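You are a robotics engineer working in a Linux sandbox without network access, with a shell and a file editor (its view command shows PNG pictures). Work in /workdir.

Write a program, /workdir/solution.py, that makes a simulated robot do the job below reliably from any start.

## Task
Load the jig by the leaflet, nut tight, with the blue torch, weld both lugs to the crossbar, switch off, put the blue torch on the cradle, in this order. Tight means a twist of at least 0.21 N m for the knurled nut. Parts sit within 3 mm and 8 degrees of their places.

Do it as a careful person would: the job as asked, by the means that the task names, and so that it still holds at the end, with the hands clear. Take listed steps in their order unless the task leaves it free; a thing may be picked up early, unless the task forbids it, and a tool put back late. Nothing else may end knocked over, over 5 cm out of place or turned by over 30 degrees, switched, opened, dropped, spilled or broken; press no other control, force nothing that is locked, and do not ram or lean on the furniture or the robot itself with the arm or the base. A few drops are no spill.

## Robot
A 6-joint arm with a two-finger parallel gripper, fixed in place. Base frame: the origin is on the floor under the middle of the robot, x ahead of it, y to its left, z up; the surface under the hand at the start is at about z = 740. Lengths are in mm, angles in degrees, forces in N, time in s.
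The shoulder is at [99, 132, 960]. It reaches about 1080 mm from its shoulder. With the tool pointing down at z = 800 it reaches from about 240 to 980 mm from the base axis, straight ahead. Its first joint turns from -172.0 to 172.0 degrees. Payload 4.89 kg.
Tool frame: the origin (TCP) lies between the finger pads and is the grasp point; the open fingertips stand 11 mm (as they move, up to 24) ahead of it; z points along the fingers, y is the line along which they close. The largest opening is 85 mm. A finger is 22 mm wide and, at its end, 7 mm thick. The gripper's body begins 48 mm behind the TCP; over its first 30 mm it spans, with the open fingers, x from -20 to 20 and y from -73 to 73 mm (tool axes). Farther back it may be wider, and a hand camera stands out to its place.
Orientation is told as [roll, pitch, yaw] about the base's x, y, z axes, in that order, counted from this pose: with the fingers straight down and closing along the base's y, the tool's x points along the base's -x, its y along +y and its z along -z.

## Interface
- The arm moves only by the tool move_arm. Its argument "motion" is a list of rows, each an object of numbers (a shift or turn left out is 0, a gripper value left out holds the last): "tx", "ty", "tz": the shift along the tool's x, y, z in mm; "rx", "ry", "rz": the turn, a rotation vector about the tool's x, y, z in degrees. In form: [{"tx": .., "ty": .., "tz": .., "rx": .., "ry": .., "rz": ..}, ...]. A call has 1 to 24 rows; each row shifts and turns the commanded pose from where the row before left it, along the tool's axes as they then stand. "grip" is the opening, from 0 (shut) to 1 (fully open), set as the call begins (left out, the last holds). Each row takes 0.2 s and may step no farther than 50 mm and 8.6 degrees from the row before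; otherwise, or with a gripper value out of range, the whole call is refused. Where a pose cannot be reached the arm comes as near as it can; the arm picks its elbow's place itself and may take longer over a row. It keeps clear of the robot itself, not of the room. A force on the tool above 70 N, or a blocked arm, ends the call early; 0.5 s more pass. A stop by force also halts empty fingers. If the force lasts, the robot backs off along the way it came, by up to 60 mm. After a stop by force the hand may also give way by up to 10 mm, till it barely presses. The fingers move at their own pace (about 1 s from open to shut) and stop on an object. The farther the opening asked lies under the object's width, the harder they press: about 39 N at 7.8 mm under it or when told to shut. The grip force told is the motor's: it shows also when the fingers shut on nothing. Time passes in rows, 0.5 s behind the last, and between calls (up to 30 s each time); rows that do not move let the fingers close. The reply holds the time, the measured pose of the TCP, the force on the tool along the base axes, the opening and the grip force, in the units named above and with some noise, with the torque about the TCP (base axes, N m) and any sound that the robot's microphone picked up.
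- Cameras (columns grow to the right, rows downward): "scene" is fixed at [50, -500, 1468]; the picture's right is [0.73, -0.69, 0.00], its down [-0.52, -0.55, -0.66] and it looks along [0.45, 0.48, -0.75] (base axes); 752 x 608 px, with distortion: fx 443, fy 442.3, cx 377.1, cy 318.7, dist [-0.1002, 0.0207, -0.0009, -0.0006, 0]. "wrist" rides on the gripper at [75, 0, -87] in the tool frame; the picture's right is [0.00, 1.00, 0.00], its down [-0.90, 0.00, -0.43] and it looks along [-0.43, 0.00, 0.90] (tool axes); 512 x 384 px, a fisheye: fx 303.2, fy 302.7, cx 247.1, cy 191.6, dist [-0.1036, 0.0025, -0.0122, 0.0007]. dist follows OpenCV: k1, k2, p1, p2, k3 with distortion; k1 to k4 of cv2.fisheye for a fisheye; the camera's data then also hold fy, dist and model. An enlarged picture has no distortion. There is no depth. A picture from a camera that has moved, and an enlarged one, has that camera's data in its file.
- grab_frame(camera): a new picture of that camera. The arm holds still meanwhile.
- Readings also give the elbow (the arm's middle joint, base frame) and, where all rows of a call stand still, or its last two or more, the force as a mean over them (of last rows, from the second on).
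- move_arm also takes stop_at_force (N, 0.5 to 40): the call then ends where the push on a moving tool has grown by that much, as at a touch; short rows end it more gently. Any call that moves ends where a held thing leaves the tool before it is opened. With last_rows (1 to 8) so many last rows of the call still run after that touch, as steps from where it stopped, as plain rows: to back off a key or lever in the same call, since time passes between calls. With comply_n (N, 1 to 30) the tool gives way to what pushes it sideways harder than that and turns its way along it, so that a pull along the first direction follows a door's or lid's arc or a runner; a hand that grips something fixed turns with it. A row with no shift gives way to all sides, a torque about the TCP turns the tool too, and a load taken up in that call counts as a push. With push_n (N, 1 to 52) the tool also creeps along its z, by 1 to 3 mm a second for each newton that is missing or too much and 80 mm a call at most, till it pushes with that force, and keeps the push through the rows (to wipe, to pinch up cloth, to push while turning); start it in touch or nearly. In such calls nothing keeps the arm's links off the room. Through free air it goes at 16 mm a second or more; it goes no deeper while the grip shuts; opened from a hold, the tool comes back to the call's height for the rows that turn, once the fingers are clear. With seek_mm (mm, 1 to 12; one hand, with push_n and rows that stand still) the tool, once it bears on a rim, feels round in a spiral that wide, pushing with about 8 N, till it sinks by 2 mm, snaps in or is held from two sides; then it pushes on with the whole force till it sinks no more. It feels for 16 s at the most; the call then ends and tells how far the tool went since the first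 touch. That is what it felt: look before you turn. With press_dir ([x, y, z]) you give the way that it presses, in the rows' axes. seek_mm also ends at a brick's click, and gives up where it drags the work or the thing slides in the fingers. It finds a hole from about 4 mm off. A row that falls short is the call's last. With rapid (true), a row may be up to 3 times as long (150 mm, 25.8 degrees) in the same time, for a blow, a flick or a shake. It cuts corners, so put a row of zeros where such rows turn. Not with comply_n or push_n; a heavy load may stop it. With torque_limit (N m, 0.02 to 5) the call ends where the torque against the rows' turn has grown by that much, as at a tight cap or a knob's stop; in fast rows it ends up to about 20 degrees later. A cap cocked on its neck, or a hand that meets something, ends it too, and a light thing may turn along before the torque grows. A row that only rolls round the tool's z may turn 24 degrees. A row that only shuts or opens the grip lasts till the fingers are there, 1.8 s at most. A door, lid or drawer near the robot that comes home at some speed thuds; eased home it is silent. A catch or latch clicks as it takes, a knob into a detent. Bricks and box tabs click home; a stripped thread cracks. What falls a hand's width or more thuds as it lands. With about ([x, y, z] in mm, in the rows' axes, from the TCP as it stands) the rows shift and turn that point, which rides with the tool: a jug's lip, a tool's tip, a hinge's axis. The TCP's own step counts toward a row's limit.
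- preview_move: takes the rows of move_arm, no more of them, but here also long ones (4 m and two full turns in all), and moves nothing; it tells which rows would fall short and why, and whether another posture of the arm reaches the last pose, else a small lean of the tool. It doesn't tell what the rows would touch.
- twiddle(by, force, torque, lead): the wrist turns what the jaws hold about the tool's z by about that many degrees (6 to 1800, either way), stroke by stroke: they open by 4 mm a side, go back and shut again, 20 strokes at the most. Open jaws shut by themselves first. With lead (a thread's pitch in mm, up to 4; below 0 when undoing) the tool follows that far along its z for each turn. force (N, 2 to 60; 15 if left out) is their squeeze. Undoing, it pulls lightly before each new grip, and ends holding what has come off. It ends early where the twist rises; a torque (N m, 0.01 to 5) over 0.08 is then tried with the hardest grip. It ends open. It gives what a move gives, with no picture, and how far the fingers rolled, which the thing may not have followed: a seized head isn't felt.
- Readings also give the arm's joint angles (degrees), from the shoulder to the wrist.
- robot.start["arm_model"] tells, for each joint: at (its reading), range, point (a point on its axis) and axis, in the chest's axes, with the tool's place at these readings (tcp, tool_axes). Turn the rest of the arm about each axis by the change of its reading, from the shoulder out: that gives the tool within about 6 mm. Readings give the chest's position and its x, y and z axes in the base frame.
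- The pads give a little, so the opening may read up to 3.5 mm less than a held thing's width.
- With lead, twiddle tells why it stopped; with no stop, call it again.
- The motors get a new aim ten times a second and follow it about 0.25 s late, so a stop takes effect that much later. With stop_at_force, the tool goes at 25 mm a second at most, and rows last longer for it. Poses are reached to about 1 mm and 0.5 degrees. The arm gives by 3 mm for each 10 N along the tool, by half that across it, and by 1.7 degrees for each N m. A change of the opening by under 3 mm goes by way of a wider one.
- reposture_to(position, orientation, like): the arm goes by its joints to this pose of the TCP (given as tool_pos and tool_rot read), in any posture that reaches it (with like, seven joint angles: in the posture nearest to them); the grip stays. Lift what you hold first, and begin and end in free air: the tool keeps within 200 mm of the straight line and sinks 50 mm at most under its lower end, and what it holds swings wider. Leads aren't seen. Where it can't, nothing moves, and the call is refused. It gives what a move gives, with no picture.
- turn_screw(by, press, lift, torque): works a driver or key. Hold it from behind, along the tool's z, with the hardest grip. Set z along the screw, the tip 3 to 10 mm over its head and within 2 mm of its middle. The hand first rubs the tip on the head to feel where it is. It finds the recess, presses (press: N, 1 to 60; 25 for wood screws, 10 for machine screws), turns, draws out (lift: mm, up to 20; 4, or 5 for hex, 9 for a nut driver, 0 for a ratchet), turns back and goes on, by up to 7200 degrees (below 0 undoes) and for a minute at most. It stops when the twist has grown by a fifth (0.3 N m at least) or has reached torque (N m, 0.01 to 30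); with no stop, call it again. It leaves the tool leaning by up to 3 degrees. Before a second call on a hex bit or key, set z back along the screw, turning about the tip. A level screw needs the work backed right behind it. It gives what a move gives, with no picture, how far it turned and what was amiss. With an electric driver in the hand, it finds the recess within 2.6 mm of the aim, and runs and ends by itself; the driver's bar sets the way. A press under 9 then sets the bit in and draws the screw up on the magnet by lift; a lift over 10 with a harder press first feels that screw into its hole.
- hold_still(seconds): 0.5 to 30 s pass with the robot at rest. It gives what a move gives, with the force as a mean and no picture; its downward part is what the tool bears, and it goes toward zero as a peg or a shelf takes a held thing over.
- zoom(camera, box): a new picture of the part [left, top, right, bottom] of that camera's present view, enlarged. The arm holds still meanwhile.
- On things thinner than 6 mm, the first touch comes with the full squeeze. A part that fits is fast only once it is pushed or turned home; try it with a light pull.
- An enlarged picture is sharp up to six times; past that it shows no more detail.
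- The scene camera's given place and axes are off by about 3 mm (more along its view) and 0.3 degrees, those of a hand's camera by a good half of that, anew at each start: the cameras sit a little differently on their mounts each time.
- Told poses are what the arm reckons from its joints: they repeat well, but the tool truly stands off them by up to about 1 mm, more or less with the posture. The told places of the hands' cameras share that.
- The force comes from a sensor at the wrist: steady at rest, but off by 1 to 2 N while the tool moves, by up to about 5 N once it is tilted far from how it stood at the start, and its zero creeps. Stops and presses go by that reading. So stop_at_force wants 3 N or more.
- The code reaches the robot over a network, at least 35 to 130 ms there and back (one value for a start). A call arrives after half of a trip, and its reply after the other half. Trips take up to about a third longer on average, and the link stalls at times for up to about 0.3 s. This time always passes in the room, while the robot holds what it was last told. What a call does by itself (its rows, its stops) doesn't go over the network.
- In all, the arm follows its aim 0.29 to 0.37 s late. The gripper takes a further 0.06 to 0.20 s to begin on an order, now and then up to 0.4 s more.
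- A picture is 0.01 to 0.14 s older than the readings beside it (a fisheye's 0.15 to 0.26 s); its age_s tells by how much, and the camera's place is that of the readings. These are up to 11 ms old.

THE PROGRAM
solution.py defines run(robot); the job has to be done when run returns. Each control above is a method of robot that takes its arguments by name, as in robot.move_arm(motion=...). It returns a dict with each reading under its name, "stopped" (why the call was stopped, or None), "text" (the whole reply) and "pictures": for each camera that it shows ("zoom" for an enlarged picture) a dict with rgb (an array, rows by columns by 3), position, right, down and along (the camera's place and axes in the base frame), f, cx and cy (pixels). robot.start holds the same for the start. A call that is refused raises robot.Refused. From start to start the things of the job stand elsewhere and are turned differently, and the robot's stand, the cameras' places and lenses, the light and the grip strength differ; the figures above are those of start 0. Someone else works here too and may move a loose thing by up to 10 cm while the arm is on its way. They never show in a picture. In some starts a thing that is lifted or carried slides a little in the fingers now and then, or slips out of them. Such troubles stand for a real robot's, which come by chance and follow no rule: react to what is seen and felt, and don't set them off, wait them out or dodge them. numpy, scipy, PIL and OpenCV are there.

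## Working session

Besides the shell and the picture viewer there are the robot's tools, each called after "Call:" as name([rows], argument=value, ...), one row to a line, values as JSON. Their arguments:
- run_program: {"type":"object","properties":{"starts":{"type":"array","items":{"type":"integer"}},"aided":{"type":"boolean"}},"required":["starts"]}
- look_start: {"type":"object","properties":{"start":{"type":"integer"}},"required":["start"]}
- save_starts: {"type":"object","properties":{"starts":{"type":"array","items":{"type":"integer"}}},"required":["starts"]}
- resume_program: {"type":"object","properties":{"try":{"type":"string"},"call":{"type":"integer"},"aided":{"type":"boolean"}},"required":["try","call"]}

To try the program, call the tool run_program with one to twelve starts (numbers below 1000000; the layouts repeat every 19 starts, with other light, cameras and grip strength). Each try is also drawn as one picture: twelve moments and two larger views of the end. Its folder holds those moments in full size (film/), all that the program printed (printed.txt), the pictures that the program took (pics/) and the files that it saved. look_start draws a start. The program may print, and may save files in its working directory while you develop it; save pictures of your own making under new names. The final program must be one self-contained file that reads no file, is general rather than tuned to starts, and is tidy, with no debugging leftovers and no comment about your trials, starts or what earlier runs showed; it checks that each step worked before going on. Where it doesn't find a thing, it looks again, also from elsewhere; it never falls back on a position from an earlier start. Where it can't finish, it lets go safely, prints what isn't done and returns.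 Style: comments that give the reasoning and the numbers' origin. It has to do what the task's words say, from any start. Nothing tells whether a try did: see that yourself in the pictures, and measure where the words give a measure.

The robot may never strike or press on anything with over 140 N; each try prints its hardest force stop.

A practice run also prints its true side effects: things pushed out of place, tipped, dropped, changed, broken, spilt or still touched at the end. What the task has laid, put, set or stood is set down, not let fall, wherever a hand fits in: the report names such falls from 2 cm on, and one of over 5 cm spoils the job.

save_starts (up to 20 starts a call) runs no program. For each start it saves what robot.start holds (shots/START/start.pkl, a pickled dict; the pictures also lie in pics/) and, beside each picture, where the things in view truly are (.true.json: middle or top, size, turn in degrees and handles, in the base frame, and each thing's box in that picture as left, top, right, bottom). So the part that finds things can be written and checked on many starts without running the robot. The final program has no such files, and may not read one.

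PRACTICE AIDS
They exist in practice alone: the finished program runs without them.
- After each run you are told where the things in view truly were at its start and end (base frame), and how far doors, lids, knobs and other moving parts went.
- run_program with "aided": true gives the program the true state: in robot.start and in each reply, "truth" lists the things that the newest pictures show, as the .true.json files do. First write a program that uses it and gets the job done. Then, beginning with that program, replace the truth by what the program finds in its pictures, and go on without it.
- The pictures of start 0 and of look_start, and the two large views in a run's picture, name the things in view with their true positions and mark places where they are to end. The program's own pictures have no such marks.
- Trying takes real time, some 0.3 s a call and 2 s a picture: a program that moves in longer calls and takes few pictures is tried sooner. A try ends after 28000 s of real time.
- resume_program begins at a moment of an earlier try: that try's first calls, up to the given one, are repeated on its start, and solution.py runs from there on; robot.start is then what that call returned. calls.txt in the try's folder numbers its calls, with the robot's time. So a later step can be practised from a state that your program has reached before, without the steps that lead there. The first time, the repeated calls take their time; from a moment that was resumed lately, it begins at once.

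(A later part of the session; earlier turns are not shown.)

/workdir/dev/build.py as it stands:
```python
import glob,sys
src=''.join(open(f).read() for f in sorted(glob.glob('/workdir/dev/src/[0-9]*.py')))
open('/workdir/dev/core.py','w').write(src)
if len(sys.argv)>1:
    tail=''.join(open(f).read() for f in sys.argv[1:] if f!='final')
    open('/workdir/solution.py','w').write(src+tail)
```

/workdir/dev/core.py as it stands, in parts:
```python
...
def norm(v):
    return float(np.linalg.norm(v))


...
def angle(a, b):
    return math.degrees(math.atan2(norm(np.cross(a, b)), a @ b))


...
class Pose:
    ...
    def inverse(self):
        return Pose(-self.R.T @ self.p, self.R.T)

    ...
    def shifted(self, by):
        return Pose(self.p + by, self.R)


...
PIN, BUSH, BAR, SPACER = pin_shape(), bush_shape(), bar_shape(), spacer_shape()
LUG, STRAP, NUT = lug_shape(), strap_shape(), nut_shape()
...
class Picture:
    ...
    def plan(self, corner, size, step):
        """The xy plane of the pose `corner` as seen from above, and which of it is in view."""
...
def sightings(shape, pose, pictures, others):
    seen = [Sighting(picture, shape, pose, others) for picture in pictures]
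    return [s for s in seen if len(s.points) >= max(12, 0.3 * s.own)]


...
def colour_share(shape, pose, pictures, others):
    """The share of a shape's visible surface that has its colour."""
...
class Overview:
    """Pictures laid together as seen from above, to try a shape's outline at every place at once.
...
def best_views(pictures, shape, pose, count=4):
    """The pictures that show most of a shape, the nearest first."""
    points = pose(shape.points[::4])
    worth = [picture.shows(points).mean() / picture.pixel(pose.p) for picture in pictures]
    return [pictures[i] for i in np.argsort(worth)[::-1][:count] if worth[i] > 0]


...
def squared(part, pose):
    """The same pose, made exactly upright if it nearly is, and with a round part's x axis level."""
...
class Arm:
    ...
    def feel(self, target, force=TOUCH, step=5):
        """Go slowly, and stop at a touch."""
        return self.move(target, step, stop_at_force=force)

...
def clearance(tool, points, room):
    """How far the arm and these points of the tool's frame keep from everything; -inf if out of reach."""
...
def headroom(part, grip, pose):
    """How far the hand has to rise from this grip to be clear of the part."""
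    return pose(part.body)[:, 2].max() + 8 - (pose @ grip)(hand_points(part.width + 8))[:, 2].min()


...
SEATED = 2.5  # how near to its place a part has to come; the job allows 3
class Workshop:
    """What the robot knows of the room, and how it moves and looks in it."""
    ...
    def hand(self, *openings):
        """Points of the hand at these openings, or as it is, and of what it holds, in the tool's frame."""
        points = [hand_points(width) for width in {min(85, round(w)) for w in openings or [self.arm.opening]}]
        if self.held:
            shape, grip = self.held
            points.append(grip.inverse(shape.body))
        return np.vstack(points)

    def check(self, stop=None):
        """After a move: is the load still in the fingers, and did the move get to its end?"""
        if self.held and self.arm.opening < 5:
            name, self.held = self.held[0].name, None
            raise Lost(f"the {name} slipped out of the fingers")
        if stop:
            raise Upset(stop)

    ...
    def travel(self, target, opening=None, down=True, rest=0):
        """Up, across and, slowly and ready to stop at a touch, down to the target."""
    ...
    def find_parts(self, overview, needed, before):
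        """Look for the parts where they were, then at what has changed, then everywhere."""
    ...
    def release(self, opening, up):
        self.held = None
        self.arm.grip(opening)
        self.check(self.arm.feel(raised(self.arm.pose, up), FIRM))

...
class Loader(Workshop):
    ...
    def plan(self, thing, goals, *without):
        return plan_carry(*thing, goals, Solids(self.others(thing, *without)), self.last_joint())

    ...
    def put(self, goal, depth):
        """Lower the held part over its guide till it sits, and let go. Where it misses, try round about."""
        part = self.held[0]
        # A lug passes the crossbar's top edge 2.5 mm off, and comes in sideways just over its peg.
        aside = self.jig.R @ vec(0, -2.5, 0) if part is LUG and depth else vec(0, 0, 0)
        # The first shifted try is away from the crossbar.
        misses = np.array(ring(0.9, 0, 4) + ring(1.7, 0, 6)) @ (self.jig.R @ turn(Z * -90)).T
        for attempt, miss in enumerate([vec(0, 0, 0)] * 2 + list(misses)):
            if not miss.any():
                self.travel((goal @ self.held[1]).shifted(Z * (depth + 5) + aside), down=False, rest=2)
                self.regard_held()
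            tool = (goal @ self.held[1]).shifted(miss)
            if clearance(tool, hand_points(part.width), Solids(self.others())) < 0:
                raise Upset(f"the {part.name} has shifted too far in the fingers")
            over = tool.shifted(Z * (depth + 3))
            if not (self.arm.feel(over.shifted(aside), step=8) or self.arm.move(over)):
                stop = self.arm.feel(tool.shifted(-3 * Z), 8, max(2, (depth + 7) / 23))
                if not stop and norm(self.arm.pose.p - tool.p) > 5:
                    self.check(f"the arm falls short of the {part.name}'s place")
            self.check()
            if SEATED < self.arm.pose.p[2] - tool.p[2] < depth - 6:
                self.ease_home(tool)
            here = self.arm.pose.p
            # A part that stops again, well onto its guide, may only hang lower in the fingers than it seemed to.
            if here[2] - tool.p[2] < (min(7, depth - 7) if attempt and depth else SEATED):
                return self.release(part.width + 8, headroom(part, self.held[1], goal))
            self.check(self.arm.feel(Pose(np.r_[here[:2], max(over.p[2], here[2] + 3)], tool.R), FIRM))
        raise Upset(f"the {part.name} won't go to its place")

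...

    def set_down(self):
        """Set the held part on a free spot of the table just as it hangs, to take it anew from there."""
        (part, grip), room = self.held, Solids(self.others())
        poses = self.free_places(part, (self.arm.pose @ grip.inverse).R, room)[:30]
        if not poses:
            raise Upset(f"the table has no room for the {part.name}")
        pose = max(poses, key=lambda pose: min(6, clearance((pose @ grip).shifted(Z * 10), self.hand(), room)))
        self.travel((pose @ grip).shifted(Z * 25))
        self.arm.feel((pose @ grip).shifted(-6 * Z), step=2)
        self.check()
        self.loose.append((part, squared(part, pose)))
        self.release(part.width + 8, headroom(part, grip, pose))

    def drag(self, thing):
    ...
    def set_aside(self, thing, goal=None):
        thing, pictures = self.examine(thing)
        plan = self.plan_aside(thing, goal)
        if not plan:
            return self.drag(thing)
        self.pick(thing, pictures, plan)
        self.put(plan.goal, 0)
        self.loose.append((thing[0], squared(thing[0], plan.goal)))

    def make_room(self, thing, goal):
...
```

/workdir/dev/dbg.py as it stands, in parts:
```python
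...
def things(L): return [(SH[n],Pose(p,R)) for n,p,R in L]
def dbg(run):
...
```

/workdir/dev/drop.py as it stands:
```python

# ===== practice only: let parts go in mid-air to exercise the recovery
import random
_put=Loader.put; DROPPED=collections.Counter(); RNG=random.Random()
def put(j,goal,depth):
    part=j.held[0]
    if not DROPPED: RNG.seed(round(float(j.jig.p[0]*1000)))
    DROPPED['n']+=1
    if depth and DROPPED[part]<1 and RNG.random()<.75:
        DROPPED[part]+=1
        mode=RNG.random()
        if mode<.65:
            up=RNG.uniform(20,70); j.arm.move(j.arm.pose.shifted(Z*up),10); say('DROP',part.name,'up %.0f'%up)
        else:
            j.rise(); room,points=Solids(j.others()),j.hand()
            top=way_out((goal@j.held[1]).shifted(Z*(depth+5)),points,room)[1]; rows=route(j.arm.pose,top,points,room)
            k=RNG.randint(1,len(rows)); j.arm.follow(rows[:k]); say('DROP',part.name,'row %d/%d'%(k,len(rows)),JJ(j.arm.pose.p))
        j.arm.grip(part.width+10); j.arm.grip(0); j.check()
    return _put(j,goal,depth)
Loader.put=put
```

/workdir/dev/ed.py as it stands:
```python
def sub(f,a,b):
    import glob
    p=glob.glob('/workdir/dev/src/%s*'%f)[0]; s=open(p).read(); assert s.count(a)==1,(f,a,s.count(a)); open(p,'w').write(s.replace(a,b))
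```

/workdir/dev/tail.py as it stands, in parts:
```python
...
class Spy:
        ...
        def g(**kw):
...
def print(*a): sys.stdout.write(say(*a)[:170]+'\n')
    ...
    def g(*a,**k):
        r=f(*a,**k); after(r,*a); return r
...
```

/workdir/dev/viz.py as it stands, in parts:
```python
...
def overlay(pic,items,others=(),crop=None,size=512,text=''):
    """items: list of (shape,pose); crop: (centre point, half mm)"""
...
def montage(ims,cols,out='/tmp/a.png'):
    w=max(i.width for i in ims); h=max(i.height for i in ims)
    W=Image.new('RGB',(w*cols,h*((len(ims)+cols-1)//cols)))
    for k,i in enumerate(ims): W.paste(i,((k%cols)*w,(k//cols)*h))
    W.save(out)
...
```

```bash
cd /workdir && cut -c1-230 runs/020_start23/log.txt | awk 'NR>18' | grep -v zoom | head -90
```

```text
  #19 t541 move 8 {'grip': 1.0} J[158.7 -460.2 315.8] rot[0.1 -4.9 -45.2] F[-0.3 0.0 0.1] T[0.01, -0.04, -0.01] op85.0 g0  
[20 t541] survey 11 spa[-127 -309  -7] spa[70 -177  -7] str[83 259  7] lug[-44 -427  4] lug[-46 -347  6] nut[140 447 -8] cro[25 12 18]/87
  #21 t549 move 14 {'grip': 1.0} J[99.6 -1.6 198.5] rot[0.1 -5.2 30.0] F[-0.6 0.0 0.7] T[-0.02, -0.09, -0.02] op85.0 g0  
  #23 t551 move 6 {'grip': 1.0} J[-46.6 36.9 196.9] rot[0.1 -5.2 30.0] F[-0.8 0.0 0.5] T[0.0, -0.12, -0.02] op85.0 g0  
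[24 t551] exam crossbar [25.7 12.2 26.4] tilt 89 0.71
  #25 t582 move 3 {'grip': 1.0} J[-46.2 37.8 205.5] rot[0.1 -4.7 30.0] F[0.0 0.1 0.3] T[-0.01, 0.0, -0.02] op85.0 g0  
  #27 t584 move 6 {'grip': 1.0} J[100.4 -1.7 205.9] rot[-0.2 -5.0 30.1] F[-0.7 0.3 0.6] T[-0.04, -0.1, -0.03] op85.0 g0  
[28 t584] exam crossbar [25.8 12.3 25.6] tilt 90 0.63
[28 t584] plan crossbar c9.9 lean 0>55 op56 [-14.0 -26.7  0.0] to [-20.0 480.0 10.0]
  #29 t618 move 11 {'grip': 0.66} J[39.1 17.2 108.2] rot[0.1 -0.2 -23.3] F[0.1 -0.4 0.6] T[0.06, 0.0, -0.02] op56.6 g0  
  #30 t620 move 6 {'stop_at_force': 6} J[38.2 17.6 74.5] rot[-0.3  0.1 -23.3] F[-0.1 -1.0 0.7] T[0.16, -0.03, -0.01] op56.6 g0  
  #32 t621 move 1  J[39.1 17.4 75.6] rot[0.0  0.5 -23.3] F[0.0 -0.5 1.2] T[0.07, -0.01, -0.02] op56.6 g0  
  #33 t623 move 6 {'stop_at_force': 6} J[38.8 18.4 51.9] rot[0.0  0.5 -23.8] F[-0.4 -0.8 0.9] T[0.11, -0.07, -0.01] op56.6 g0  
  #34 t625 move 1 {'grip': 0.0} J[38.9 18.0 51.9] rot[-0.1  0.4 -23.7] F[-0.3 -0.9 1.0] T[0.08, -0.01, -0.01] op40.2 g36  
  #35 t627 move 6 {'stop_at_force': 15} J[38.9 17.9 74.4] rot[0.0  0.4 -23.7] F[-0.6 -0.7 -4.7] T[0.08, -0.15, -0.04] op40.2 g37  
  #36 t630 move 7 {'stop_at_force': 15} J[38.8 16.7 135.5] rot[0.0  0.3 -23.7] F[-0.6 -0.2 -4.2] T[0.01, -0.15, -0.03] op40.2 g36  
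  #37 t634 move 16  J[-9.1 458.8 129.2] rot[54.8 -0.2 -44.7] F[-1.5 5.0 -2.1] T[-0.76, 0.13, -0.51] op40.2 g36  
[38 t634] hand crossbar [2.8 0.2 -2.3] [0.0 1.1 0.1] 0.68
  #39 t640 move 13 {'stop_at_force': 6} J[-3.0 459.9 27.9] rot[55.4 -0.3 -45.7] F[-1.7 5.9 -0.1] T[-0.59, 0.36, -0.48] op40.2 g36  
  #40 t641 move 1  J[-2.7 459.5 27.2] rot[55.1  0.0 -45.9] F[-1.2 4.7 2.5] T[-0.34, 0.36, -0.56] op40.2 g36  
  #41 t642 move 4 {'stop_at_force': 8} J[-3.4 459.6 27.1] rot[55.1 -0.4 -46.1] F[-0.6 4.8 0.6] T[-0.47, 0.3, -0.55] op40.2 g36 stopped in row 4: the force on the tool changed by as much as was asked; the commanded pose now lies on
  #42 t643 move 1 {'stop_at_force': 15} J[-4.0 460.3 29.5] rot[54.6 -1.4 -45.6] F[-1.8 6.5 -0.1] T[-0.51, 0.25, -0.68] op40.2 g36  
  #43 t648 move 11 {'stop_at_force': 15} J[-4.5 459.8 130.3] rot[54.4 -1.7 -45.5] F[-1.3 5.4 -2.7] T[-0.74, 0.11, -0.54] op40.2 g37  
  #44 t649 move 4  J[-2.3 459.6 127.6] rot[55.0 -0.6 -45.5] F[-1.4 5.6 -2.2] T[-0.8, 0.15, -0.56] op40.2 g36  
[45 t649] hand crossbar [0.6 -0.0 -0.3] [-0.0 -0.0 0.1] 0.75
  #46 t655 move 13 {'stop_at_force': 6} J[-2.8 460.8 27.5] rot[55.3 -0.6 -45.5] F[-1.8 5.3 -1.3] T[-0.66, 0.14, -0.6] op40.2 g36  
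  #47 t655 move 1  J[-2.8 460.0 27.1] rot[55.3 -0.4 -45.7] F[-0.5 5.6 1.2] T[-0.38, 0.35, -0.63] op40.2 g36  
  #48 t657 move 4 {'stop_at_force': 8} J[-2.8 460.3 27.3] rot[54.9 -0.4 -45.8] F[-1.6 4.8 0.2] T[-0.45, 0.23, -0.6] op40.2 g36 stopped in row 4: the force on the tool changed by as much as was asked; the commanded pose now lies on
  #49 t658 move 1 {'stop_at_force': 15} J[-3.6 460.0 29.5] rot[54.4 -1.3 -45.2] F[-1.2 5.5 -1.6] T[-0.67, 0.21, -0.51] op40.2 g36  
  #50 t659 move 1 {'stop_at_force': 6} J[-2.5 459.3 27.8] rot[55.0 -0.8 -45.2] F[-1.2 4.7 0.0] T[-0.47, 0.34, -0.42] op40.2 g36  
  #51 t660 move 1  J[-2.6 459.3 27.4] rot[55.3 -0.6 -45.6] F[-1.5 4.7 2.0] T[-0.47, 0.41, -0.54] op40.2 g36  
  #52 t661 move 4 {'stop_at_force': 8} J[-2.8 459.3 27.3] rot[55.0 -0.6 -45.7] F[-1.4 5.7 1.1] T[-0.57, 0.25, -0.56] op40.2 g36 stopped in row 4: the force on the tool changed by as much as was asked; the commanded pose now lies o
  #53 t662 move 1 {'stop_at_force': 15} J[-3.0 459.5 28.6] rot[54.6 -1.2 -45.7] F[-1.6 5.5 -2.1] T[-0.79, 0.13, -0.57] op40.2 g37  
  #54 t663 move 1 {'stop_at_force': 6} J[-1.3 460.0 27.8] rot[55.1 -0.7 -45.2] F[-1.2 5.8 -2.5] T[-0.78, 0.12, -0.56] op40.2 g36  
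  #55 t664 move 1  J[-2.7 459.9 27.1] rot[55.1 -0.6 -45.8] F[-1.0 5.6 0.0] T[-0.66, 0.23, -0.58] op40.2 g36  
  #56 t665 move 4 {'stop_at_force': 8} J[-2.1 459.8 27.0] rot[55.4 -0.6 -45.6] F[-2.1 4.8 0.1] T[-0.69, 0.2, -0.51] op40.2 g36 stopped in row 4: the force on the tool changed by as much as was asked; the commanded pose now lies on
  #57 t666 move 1 {'stop_at_force': 15} J[-2.0 460.5 29.1] rot[54.2 -1.0 -45.1] F[-1.3 5.2 -2.5] T[-0.74, 0.12, -0.53] op40.2 g36  
  #58 t667 move 1 {'stop_at_force': 6} J[-3.0 461.4 27.7] rot[54.8 -0.7 -45.8] F[-1.7 5.4 -2.2] T[-0.73, 0.1, -0.59] op40.2 g36  
  #59 t668 move 1  J[-1.9 461.0 27.2] rot[55.2 -0.6 -45.3] F[-1.1 5.7 0.0] T[-0.54, 0.27, -0.54] op40.2 g35  
  #60 t669 move 4 {'stop_at_force': 8} J[-3.1 459.9 26.8] rot[55.6 -0.6 -45.4] F[-1.2 5.4 0.3] T[-0.71, 0.07, -0.67] op40.2 g37 stopped in row 4: the force on the tool changed by as much as was asked; the commanded pose now lies o
  #61 t670 move 1 {'stop_at_force': 15} J[-3.0 460.8 28.8] rot[54.2 -1.1 -45.7] F[-1.1 5.4 -2.8] T[-0.74, 0.12, -0.51] op40.2 g36  
  #62 t671 move 1 {'stop_at_force': 6} J[-3.7 459.7 27.6] rot[55.0 -0.6 -45.6] F[-0.8 4.8 -1.8] T[-0.76, 0.22, -0.44] op40.2 g37  
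  #63 t672 move 1  J[-3.6 460.4 27.3] rot[55.0 -0.6 -45.6] F[-1.6 5.7 -2.1] T[-0.79, 0.14, -0.58] op40.2 g36  
  #64 t673 move 4 {'stop_at_force': 8} J[-3.5 460.4 27.1] rot[55.4 -0.6 -45.6] F[-1.6 5.1 -0.7] T[-0.71, 0.12, -0.52] op40.2 g36 stopped in row 4: the force on the tool changed by as much as was asked; the commanded pose now lies 
  #65 t675 move 1 {'stop_at_force': 15} J[-3.9 460.7 30.3] rot[54.6 -1.0 -45.1] F[-1.1 5.5 -2.6] T[-0.76, 0.14, -0.53] op40.2 g36  
  #66 t676 move 1 {'stop_at_force': 6} J[-2.8 457.9 27.3] rot[54.8 -0.6 -45.6] F[-1.4 5.7 1.1] T[-0.71, 0.16, -0.56] op40.2 g36  
  #67 t677 move 1  J[-2.8 457.7 27.2] rot[55.1 -0.6 -45.6] F[-2.0 4.8 1.7] T[-0.61, 0.2, -0.52] op40.2 g36  
  #68 t679 move 4 {'stop_at_force': 8} J[-2.5 458.3 27.1] rot[55.4 -0.6 -45.6] F[-1.6 4.9 0.2] T[-0.71, 0.16, -0.56] op40.2 g36 stopped in row 4: the force on the tool changed by as much as was asked; the commanded pose now lies o
  #69 t680 move 1 {'stop_at_force': 15} J[-2.5 457.9 29.8] rot[54.3 -1.1 -45.6] F[-1.6 5.7 -2.6] T[-0.77, 0.1, -0.57] op40.2 g36  
  #70 t680 move 1 {'stop_at_force': 6} J[-1.3 460.3 27.4] rot[54.9 -0.6 -45.3] F[-1.4 5.0 -0.8] T[-0.56, 0.19, -0.59] op40.2 g36  
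  #71 t681 move 1  J[-1.9 459.1 26.9] rot[55.2 -0.6 -45.5] F[-0.1 5.3 1.7] T[-0.49, 0.12, -0.55] op40.2 g36  
  #72 t683 move 4 {'stop_at_force': 8} J[-1.6 458.8 26.9] rot[55.3 -0.6 -45.5] F[-1.9 4.8 -0.1] T[-0.62, 0.11, -0.48] op40.2 g36 stopped in row 4: the force on the tool changed by as much as was asked; the commanded pose now lies 
  #73 t684 move 1 {'stop_at_force': 15} J[-2.0 458.6 29.1] rot[54.5 -1.0 -45.5] F[-1.5 4.9 -2.7] T[-0.7, 0.09, -0.52] op40.2 g36  
  #74 t685 move 1 {'stop_at_force': 6} J[-1.3 461.0 27.7] rot[55.0 -0.8 -45.5] F[-1.6 5.0 -1.7] T[-0.72, 0.17, -0.52] op40.2 g36  
  #75 t686 move 1  J[-1.3 461.1 27.3] rot[55.1 -0.6 -45.4] F[-1.3 5.8 0.0] T[-0.6, 0.14, -0.53] op40.2 g36  
  #76 t687 move 4 {'stop_at_force': 8} J[-1.2 461.0 26.9] rot[55.4 -0.6 -45.5] F[-1.4 5.5 -0.1] T[-0.7, 0.13, -0.63] op40.2 g36 stopped in row 4: the force on the tool changed by as much as was asked; the commanded pose now lies o
  #77 t688 move 1 {'stop_at_force': 15} J[-1.2 461.5 28.8] rot[54.3 -1.1 -45.5] F[-1.5 5.0 -2.4] T[-0.72, 0.1, -0.52] op40.2 g37  
  #78 t689 move 1 {'stop_at_force': 6} J[-2.4 461.8 27.4] rot[54.8 -0.7 -45.4] F[-1.5 5.5 -1.7] T[-0.79, 0.16, -0.54] op40.2 g36  
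  #79 t690 move 1  J[-2.3 461.7 27.3] rot[54.8 -0.7 -45.5] F[-1.3 5.3 -1.1] T[-0.71, 0.21, -0.53] op40.2 g36  
  #80 t691 move 4 {'stop_at_force': 8} J[-3.1 461.8 27.1] rot[55.1 -0.7 -45.5] F[-1.6 5.5 -0.1] T[-0.76, 0.15, -0.62] op40.2 g36 stopped in row 4: the force on the tool changed by as much as was asked; the commanded pose now lies 
  #81 t692 move 1 {'stop_at_force': 15} J[-3.5 462.3 29.7] rot[54.9 -0.7 -46.0] F[-1.2 5.0 -2.4] T[-0.73, 0.15, -0.5] op40.2 g36  
  #82 t693 move 1 {'stop_at_force': 6} J[-4.0 460.9 27.5] rot[54.8 -0.7 -45.4] F[-1.9 5.2 -1.3] T[-0.68, 0.16, -0.56] op40.2 g36  
  #83 t694 move 1  J[-4.2 460.1 27.1] rot[55.3 -0.6 -45.5] F[-0.4 5.6 1.9] T[-0.62, 0.21, -0.58] op40.2 g36  
  #84 t695 move 4 {'stop_at_force': 8} J[-4.1 459.9 27.0] rot[55.5 -0.6 -45.5] F[-1.5 5.2 0.1] T[-0.71, 0.11, -0.62] op40.2 g36 stopped in row 4: the force on the tool changed by as much as was asked; the commanded pose now lies o
  #85 t696 move 1 {'stop_at_force': 15} J[-4.3 460.6 28.9] rot[54.4 -1.1 -45.5] F[-1.4 5.5 -2.1] T[-0.79, 0.15, -0.55] op40.2 g36  
  #86 t697 move 1 {'stop_at_force': 6} J[-4.0 459.4 27.9] rot[54.9 -0.8 -45.5] F[-1.5 5.2 -2.2] T[-0.76, 0.14, -0.53] op40.2 g37  
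  #87 t698 move 1  J[-4.2 458.6 27.2] rot[55.1 -0.7 -45.6] F[-2.8 5.3 0.9] T[-0.64, 0.13, -0.58] op40.2 g36  
  #88 t699 move 4 {'stop_at_force': 8} J[-4.2 458.4 27.0] rot[55.3 -0.6 -45.6] F[-1.8 5.4 -0.1] T[-0.74, 0.06, -0.6] op40.2 g36 stopped in row 4: the force on the tool changed by as much as was asked; the commanded pose now lies o
  #89 t700 move 1 {'stop_at_force': 15} J[-3.7 459.0 28.9] rot[54.5 -0.6 -45.0] F[-1.6 5.2 -2.5] T[-0.74, 0.09, -0.55] op40.2 g36  
[89 t700] Once more: the crossbar won't go to its place
  #90 t705 move 10 {'stop_at_force': 15} J[-5.0 459.6 129.2] rot[54.5 -0.6 -45.0] F[-1.5 5.1 -3.2] T[-0.67, 0.04, -0.53] op40.2 g36  
  #91 t707 move 10  J[156.8 128.9 130.0] rot[54.5 -0.6 -45.1] F[-1.5 5.5 -2.8] T[-0.75, 0.1, -0.56] op40.2 g36  
  #92 t711 move 8 {'stop_at_force': 6} J[157.3 130.7 49.9] rot[54.5 -0.6 -45.1] F[-1.5 5.4 -2.3] T[-0.78, 0.12, -0.54] op40.2 g36  
  #93 t715 move 16 {'stop_at_force': 6} J[157.5 129.5 27.5] rot[54.4 -0.7 -45.1] F[-1.4 4.7 -0.4] T[-0.77, 0.18, -0.48] op40.2 g36 stopped in row 14: the force on the tool changed by as much as was asked; the commanded pose now li
  #94 t716 move 1 {'grip': 0.56} J[157.6 129.4 27.4] rot[54.4 -0.7 -45.1] F[-1.8 4.8 1.3] T[-0.61, 0.04, -0.55] op48.8 g1  
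  #95 t721 move 21 {'stop_at_force': 15} J[158.6 47.8 85.8] rot[54.4 -0.7 -45.1] F[-1.2 5.6 2.2] T[-0.63, 0.1, -0.52] op48.8 g0  
  #96 t723 move 5 {'stop_at_force': 15} J[158.8 48.1 126.4] rot[54.3 -0.7 -45.1] F[-1.5 5.1 2.6] T[-0.63, 0.09, -0.53] op48.8 g0  
  #97 t727 move 15 {'grip': 1.0} J[197.7 100.3 189.9] rot[0.2 -5.2 -0.1] F[-0.2 -0.2 0.0] T[0.03, -0.04, -0.03] op85.0 g0  
  #99 t729 move 6 {'grip': 1.0} J[89.7 207.4 188.7] rot[0.1 -4.9 -0.1] F[-0.1 -0.3 0.2] T[0.05, -0.01, -0.02] op85.0 g0  
[100 t729] exam crossbar [143.2 134.9  3.1] tilt 0 0.82
[100 t729] plan crossbar c0.6 lean 10>10 op56 [24.9 -0.0 26.3] to [-0.0 0.3 26.0]
  #101 t762 move 9 {'grip': 0.66} J[119.1 134.9 110.0] rot[0.0 -10.1 -45.0] F[0.3 -0.2 0.4] T[0.05, 0.04, -0.02] op56.6 g0  
  #102 t765 move 8 {'stop_at_force': 6} J[118.2 134.7 54.4] rot[0.0 -10.1 -45.5] F[0.3 -0.4 0.0] T[0.05, 0.03, -0.01] op56.6 g0  
  #104 t766 move 1  J[118.2 134.5 54.5] rot[0.0 -10.1 -45.0] F[0.5 -0.1 0.1] T[0.02, 0.06, -0.04] op56.6 g0  
  #105 t768 move 7 {'stop_at_force': 6} J[118.7 135.3 29.5] rot[0.0 -10.1 -45.0] F[0.2 -0.3 0.5] T[0.06, 0.02, -0.01] op56.6 g0  
  #106 t770 move 1 {'grip': 0.0} J[118.7 135.5 29.6] rot[-0.3 -10.3 -45.0] F[0.4 0.0 1.6] T[0.33, 0.28, -0.01] op40.2 g36  
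  #107 t772 move 7 {'stop_at_force': 15} J[118.3 135.5 53.9] rot[-0.5 -10.1 -44.9] F[0.5 0.3 -4.8] T[0.04, 0.14, -0.05] op40.2 g36  
  #108 t776 move 9 {'stop_at_force': 15} J[118.6 134.7 134.5] rot[-0.5 -10.1 -44.9] F[0.5 -0.2 -5.6] T[0.1, 0.13, -0.05] op40.2 g36  
  #109 t778 move 7  J[-24.8 -0.3 133.2] rot[0.2 -10.2 -44.9] F[0.8 -0.2 -5.0] T[0.12, 0.19, -0.04] op40.2 g36  
[110 t778] hand crossbar [-0.3 -0.0 0.4] [-0.0 -0.1 -0.1] 0.84
```

```bash
cd /workdir && cat > /tmp/e3.py <<'E'
import sys; sys.path.insert(0,'/workdir/dev')
from ed import sub
sub('7','if part is LUG and depth else','if part is LUG else')
sub('7','if attempt and depth else SEATED','if attempt else SEATED')
sub('7','''    def set_down(self):
        """Set the held part''','''    def lay(self, pose):
        """Lower the held part till it touches the table, and let go."""
        part, grip = self.held
        self.travel((pose @ grip).shifted(Z * 30))
        self.arm.feel((pose @ grip).shifted(-6 * Z), step=2)
        self.check()
        self.loose.append((part, squared(part, pose)))
        self.release(part.width + 8, headroom(part, grip, pose))

    def set_down(self):
        """Set the held part''')
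sub('7','''        pose = max(poses, key=lambda pose: min(6, clearance((pose @ grip).shifted(Z * 10), self.hand(), room)))
        self.travel((pose @ grip).shifted(Z * 25))
        self.arm.feel((pose @ grip).shifted(-6 * Z), step=2)
        self.check()
        self.loose.append((part, squared(part, pose)))
        self.release(part.width + 8, headroom(part, grip, pose))
''','''        self.lay(max(poses, key=lambda pose: min(6, clearance((pose @ grip).shifted(Z * 10), self.hand(), room))))
''')
sub('7','''        self.put(plan.goal, 0)
        self.loose.append((thing[0], squared(thing[0], plan.goal)))
''','''        self.lay(plan.goal)
''')
E
python3 /tmp/e3.py && python3 dev/build.py && cat > /tmp/b3.py <<'E'
# first surveys, offline: compare with what the old version found
import sys; sys.path.insert(0,'/workdir/dev')
from dbg import *
import time
cv2.setNumThreads(1)
runs=[f.split('/')[-1] for f in sorted(glob.glob('/workdir/runs/01[67]_start*'))][int(sys.argv[1])::2]
for r in runs:
    D=dbg(r); S=[e for e in D['pics'] if e['tag']=='survey']; e=S[0]
    w=Workshop.__new__(Workshop); w.jig=Pose(*e['pose']); w.fixed=things(e['others']); w.mirages=[]; w.loose=[]; w.vacated=[]; w.bumps=[]
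    t0=time.time(); ov=Overview(e['load'](),w.jig((90,0,0)),(310,700),w.jig.R)
    got=[]; ad=w.adopt
    def spy(s,least): got.extend(s); ad(s,least)
    w.adopt=spy; w.find_parts(ov,PIN,None); old=things(e['loose']); out=[]
    for sh,q in w.loose:
        if not any(a is sh and norm(q.p-b.p)<8 for a,b in old): out.append('NEW %s%s/%d'%(sh.name[:3],w.jig.inverse(q.p).astype(int),angle(q.axis,Z)))
    for sh,q in old:
        if not any(a is sh and norm(q.p-b.p)<8 for a,b in w.loose): out.append('GONE %s%s/%d'%(sh.name[:3],w.jig.inverse(q.p).astype(int),angle(q.axis,Z)))
    bar=dict(w.loose).get(BAR)
    bs=[(s,p) for s,a,p in got if a is BAR]
    print(r,len(w.loose),*out,'bar %.2f/%d'%(max([s for s,p in bs if norm(p.p-bar.p)<15]),angle(bar.axis,Z)) if bar else 'NOBAR','false %.2f'%max([0]+[s for s,p in bs if not bar or norm(p.p-bar.p)>60]),'%ds'%(time.time()-t0),flush=True)
E
export OMP_NUM_THREADS=1; timeout 570 python3 /tmp/b3.py 0 > /tmp/o1 2>&1 & timeout 570 python3 /tmp/b3.py 1 > /tmp/o2 2>&1; wait; cat /tmp/o1 /tmp/o2
```

```text
016_start23 11 bar 0.74/0 false 0.20 13s
016_start27 11 bar 0.77/0 false 0.00 14s
016_start30 11 bar 0.62/0 false 0.24 13s
016_start34 11 bar 0.74/0 false 0.00 12s
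016_start40 11 bar 0.70/0 false 0.00 11s
016_start43 11 bar 0.77/0 false 0.18 11s
017_start100 11 bar 0.73/0 false 0.00 12s
017_start102 11 bar 0.73/0 false 0.38 12s
017_start112 11 bar 0.72/0 false 0.21 11s
017_start96 11 bar 0.69/0 false 0.19 11s
017_start98 11 bar 0.68/0 false 0.24 12s
016_start25 11 bar 0.77/0 false 0.25 12s
016_start28 11 NEW bus[ 222 -229    8]/88 GONE bus[118 314  -6]/87 bar 0.67/0 false 0.23 13s
016_start32 11 bar 0.71/0 false 0.00 12s
016_start38 11 NEW bus[166 271  -7]/87 GONE bus[-55 -20   8]/0 bar 0.64/0 false 0.00 13s
016_start41 11 bar 0.75/0 false 0.28 12s
016_start55 11 bar 0.63/0 false 0.22 11s
017_start101 11 bar 0.65/0 false 0.24 12s
017_start103 11 bar 0.59/0 false 0.00 12s
017_start95 11 bar 0.72/0 false 0.00 11s
017_start97 11 NEW pin[-119  276   35]/0 GONE pin[-123  416   21]/0 bar 0.63/0 false 0.00 11s
017_start99 11 NEW pin[160 220  20]/0 GONE pin[-26 -11  20]/0 bar 0.80/0 false 0.21 12s
```

```bash
cd /workdir && for r in 016_start28 016_start38 017_start97 017_start99 019_start28; do echo == $r; grep -v '^  #' runs/$r/log.txt | grep -E 'survey|Once|exam (pin|bush)' | head -9 | cut -c1-260; done
```

```text
== 016_start28
[28 t42] survey 7 pin[-73 -21 33] spa[-65 -468  -6] spa[132 -164  -8] cro[0 159  3] lug[47 -398  5] nut[187 236 -8] bus[192 168  8] str[49 276  5] lug[21 -473  3] pin[137 433 19] bus[119 314 -6]/87
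[32 t70] exam pin [-72.0 -20.1 36.8] tilt 0 0.86
[55 t108] exam pin [138.0 433.9 18.1] tilt 0 0.66
[79 t149] exam bush [192.3 168.2  7.6] tilt 0 0.82
[92 t168] exam bush [119.3 314.8 -6.7] tilt 89 0.74
[158 t274] survey 9
[178 t299] survey 9
== 016_start38
[28 t42] survey 7 spa[171 -15 -6] pin[-51 -19 34] bus[-118 197  23] cro[81 149  3] str[93 259  5] lug[-1 -423  5] spa[106 -430  -7] lug[-26 -347  5] pin[91 343 33] bus[-55 -21  9] nut[113 399 -4]/42
[32 t67] exam pin [-50.7 -19.8 38.1] tilt 0 0.73
[44 t87] exam pin [90.4 343.0 33.0] tilt 0 0.90
[56 t105] exam bush [-120.1 195.5  8.5] tilt 0 0.71
[70 t128] exam bush [-58.9 -36.0  8.5] tilt 0 0.13
[130 t227] survey 7
[150 t252] survey 7
== 017_start97
[28 t42] survey 7 spa[192 -132  -7] cro[71 184  2] spa[-20 -293  6] lug[-95 -454  3] pin[-122 418  36] bus[196 53  8] nut[36 448 -5]/18 bus[160 406  8] str[75 305  5] pin[-123 417  21] lug[-68 -378  4]
[32 t80] exam pin [-121.5 417.9  33.0] tilt 0 0.19
[32 t80] Once more: the pin isn't where it was seen
[52 t107] survey 7 spa[192 -132  -7] spa[-21 -293  7] str[75 305  7] bus[196 53  8] nut[36 448 -5]/22 cro[71 184  2] pin[-122 417  35] pin[-119 277  36] lug[-66 -377  4] lug[-95 -454  3] bus[160 406  8]
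[56 t130] exam pin [-119.1 276.8  33.1] tilt 0 0.90
[80 t172] exam pin [-121.4 417.6  32.5] tilt 0 0.87
[104 t213] exam bush [196.2 53.3  7.5] tilt 0 0.85
[128 t256] exam bush [160.8 406.1  7.6] tilt 0 0.86
[232 t448] Once more: the lug slipped out of the fingers
== 017_start99
[28 t45] survey 7 spa[-128 -309  -8] spa[70 -177  -7] pin[-27 -11 35] pin[-27 -12 21] cro[41 146  3] nut[140 448 -9] str[84 259  6] lug[-44 -428  2] bus[31 362 21] lug[-46 -347  3] bus[114 338 21]
[32 t80] exam pin [-27.2 -11.2 37.6] tilt 0 0.86
[36 t110] exam pin [-26.9 -11.3 36.9] tilt 0 0.88
[36 t110] Once more: there is no grip on the pin
[56 t150] survey 7 bus[32 362  7] spa[-128 -309  -9] spa[69 -177  -7] cro[41 146  3] nut[140 447 -8] str[84 259  8] lug[-46 -348  3] lug[-44 -427  2] pin[161 221 21] pin[-27 -11 37] bus[114 338 21]
[60 t172] exam pin [-27.0 -11.2 37.1] tilt 0 0.86
[84 t215] exam pin [161.2 221.3 20.4] tilt 0 0.89
[108 t259] exam bush [114.5 338.2 20.7] tilt 0 0.84
[132 t304] exam bush [30.9 361.9 21.1] tilt 0 0.88
== 019_start28
[28 t42] survey 7 spa[-65 -468  -6] spa[133 -164  -8] pin[-73 -21 36] nut[188 236 -5]/12 lug[48 -397  5] lug[21 -474  3] cro[0 159  2] str[49 276  5] pin[137 434 22] bus[192 168  8] bus[120 315 -6]/85
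[32 t73] exam pin [-72.0 -20.2 36.9] tilt 0 0.83
[43 t91] Once more: the pin slipped out of the fingers
[67 t125] exam pin [-107.0  -5.5  8.5] tilt 101 0.63
[67 t125] survey 7 spa[-65 -468  -6] nut[189 236 -5]/20 spa[133 -165  -8] cro[0 159  2] lug[47 -398  7] str[49 276  5] bus[192 168  8] lug[21 -474  4] pin[137 434 22] bus[119 315 -7]/85 pin[-107  -5  8]/101
[71 t144] exam pin [-106.8  -5.7  8.6] tilt 100 0.46
[96 t210] exam pin [137.4 433.6 21.2] tilt 0 0.83
[120 t253] exam bush [192.3 168.4  7.7] tilt 0 0.83
[131 t274] Once more: the bush slipped out of the fingers
```

```bash
cd /workdir && cat > /tmp/b4.py <<'E'
import sys; sys.path.insert(0,'/workdir/dev')
from dbg import *
r='016_start28'
D=dbg(r); S=[e for e in D['pics'] if e['tag']=='survey']; e=S[0]
w=Workshop.__new__(Workshop); w.jig=Pose(*e['pose']); w.fixed=things(e['others']); w.mirages=[]; w.loose=[]; w.vacated=[]; w.bumps=[]
pics=e['load'](); ov=Overview(pics,w.jig((90,0,0)),(310,700),w.jig.R)
got=[]; ad=w.adopt
def spy(s,least): got.extend(s); ad(s,least)
w.adopt=spy; w.find_parts(ov,PIN,None); ims=[]
for s,a,p in sorted(got,key=lambda g:-g[0]):
    if a is BUSH and s>.25:
        print('%.2f'%s,w.jig.inverse(p.p).round(),round(angle(p.axis,Z)))
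        ims+=[overlay(q,[(BUSH,p)],w.fixed,crop=(p.p,60),size=250,text='%.2f'%s) for q in best_views(pics,BUSH,p,2)]
montage(ims[:12],6)
E
OMP_NUM_THREADS=1 python3 /tmp/b4.py
```

```text
0.65 [192. 168.   8.] 0
0.53 [ 222. -229.    8.] 91
0.47 [119. 314.  -6.] 93
0.40 [-85. 168.   7.] 0
0.35 [ 84. 153.   6.] 1
0.34 [128. 430.   8.] 0
0.34 [  23. -459.    8.] 85
0.33 [181. 232.   8.] 0
0.33 [-75. -17.  23.] 0
0.31 [-114.   69.    8.] 86
0.26 [114. -59.   7.] 86
0.25 [341. -44.   8.] 92
```

View /tmp/a.png

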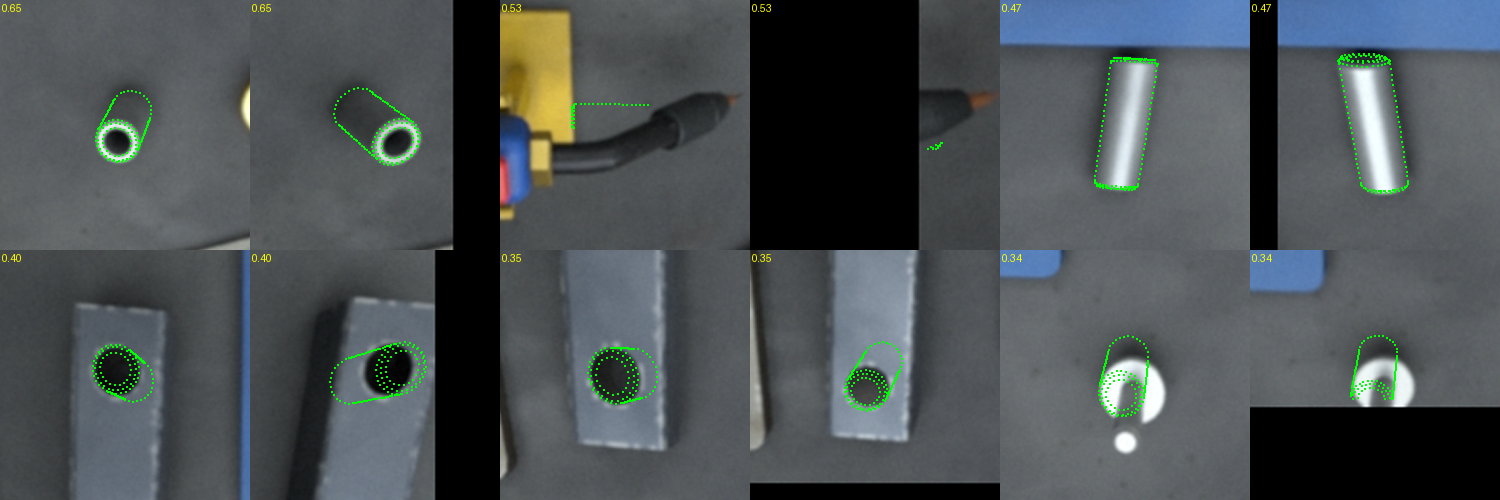

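```bash
cd /workdir && cat > /tmp/e4.py <<'E'
import sys; sys.path.insert(0,'/workdir/dev')
from ed import sub
sub('4','''    """Fit a guess; the score joins its edges and its colour."""''','''    """Fit a guess; the score joins its edges, its colour and how much of it is in plain sight."""''')
sub('4','''    return score * min(1.0, 0.2 + colour_share(shape, pose, views, others)), pose
''','''    shown = max((len(seen.points) / seen.own for seen in sightings(shape, pose, views, others)), default=0)
    return score * min(1.0, 0.2 + colour_share(shape, pose, views, others)) * min(1.0, 0.35 + shown), pose
''')
E
python3 /tmp/e4.py && python3 dev/build.py; export OMP_NUM_THREADS=1; timeout 570 python3 /tmp/b3.py 0 > /tmp/o1 2>&1 & timeout 570 python3 /tmp/b3.py 1 > /tmp/o2 2>&1; wait; cat /tmp/o1 /tmp/o2 | grep -E 'NEW|GONE|NOBAR|Error'; cat /tmp/o1 /tmp/o2 | awk '{print $2}' | sort | uniq -c; python3 dev/build.py dev/tail.py dev/drop.py
```

```text
016_start38 11 NEW bus[166 271  -7]/87 GONE bus[-55 -20   8]/0 bar 0.64/0 false 0.00 15s
017_start97 11 NEW pin[-119  276   35]/0 GONE pin[-123  416   21]/0 bar 0.63/0 false 0.00 12s
017_start99 11 NEW pin[160 220  20]/0 GONE pin[-26 -11  20]/0 bar 0.80/0 false 0.21 12s
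     22 11
```

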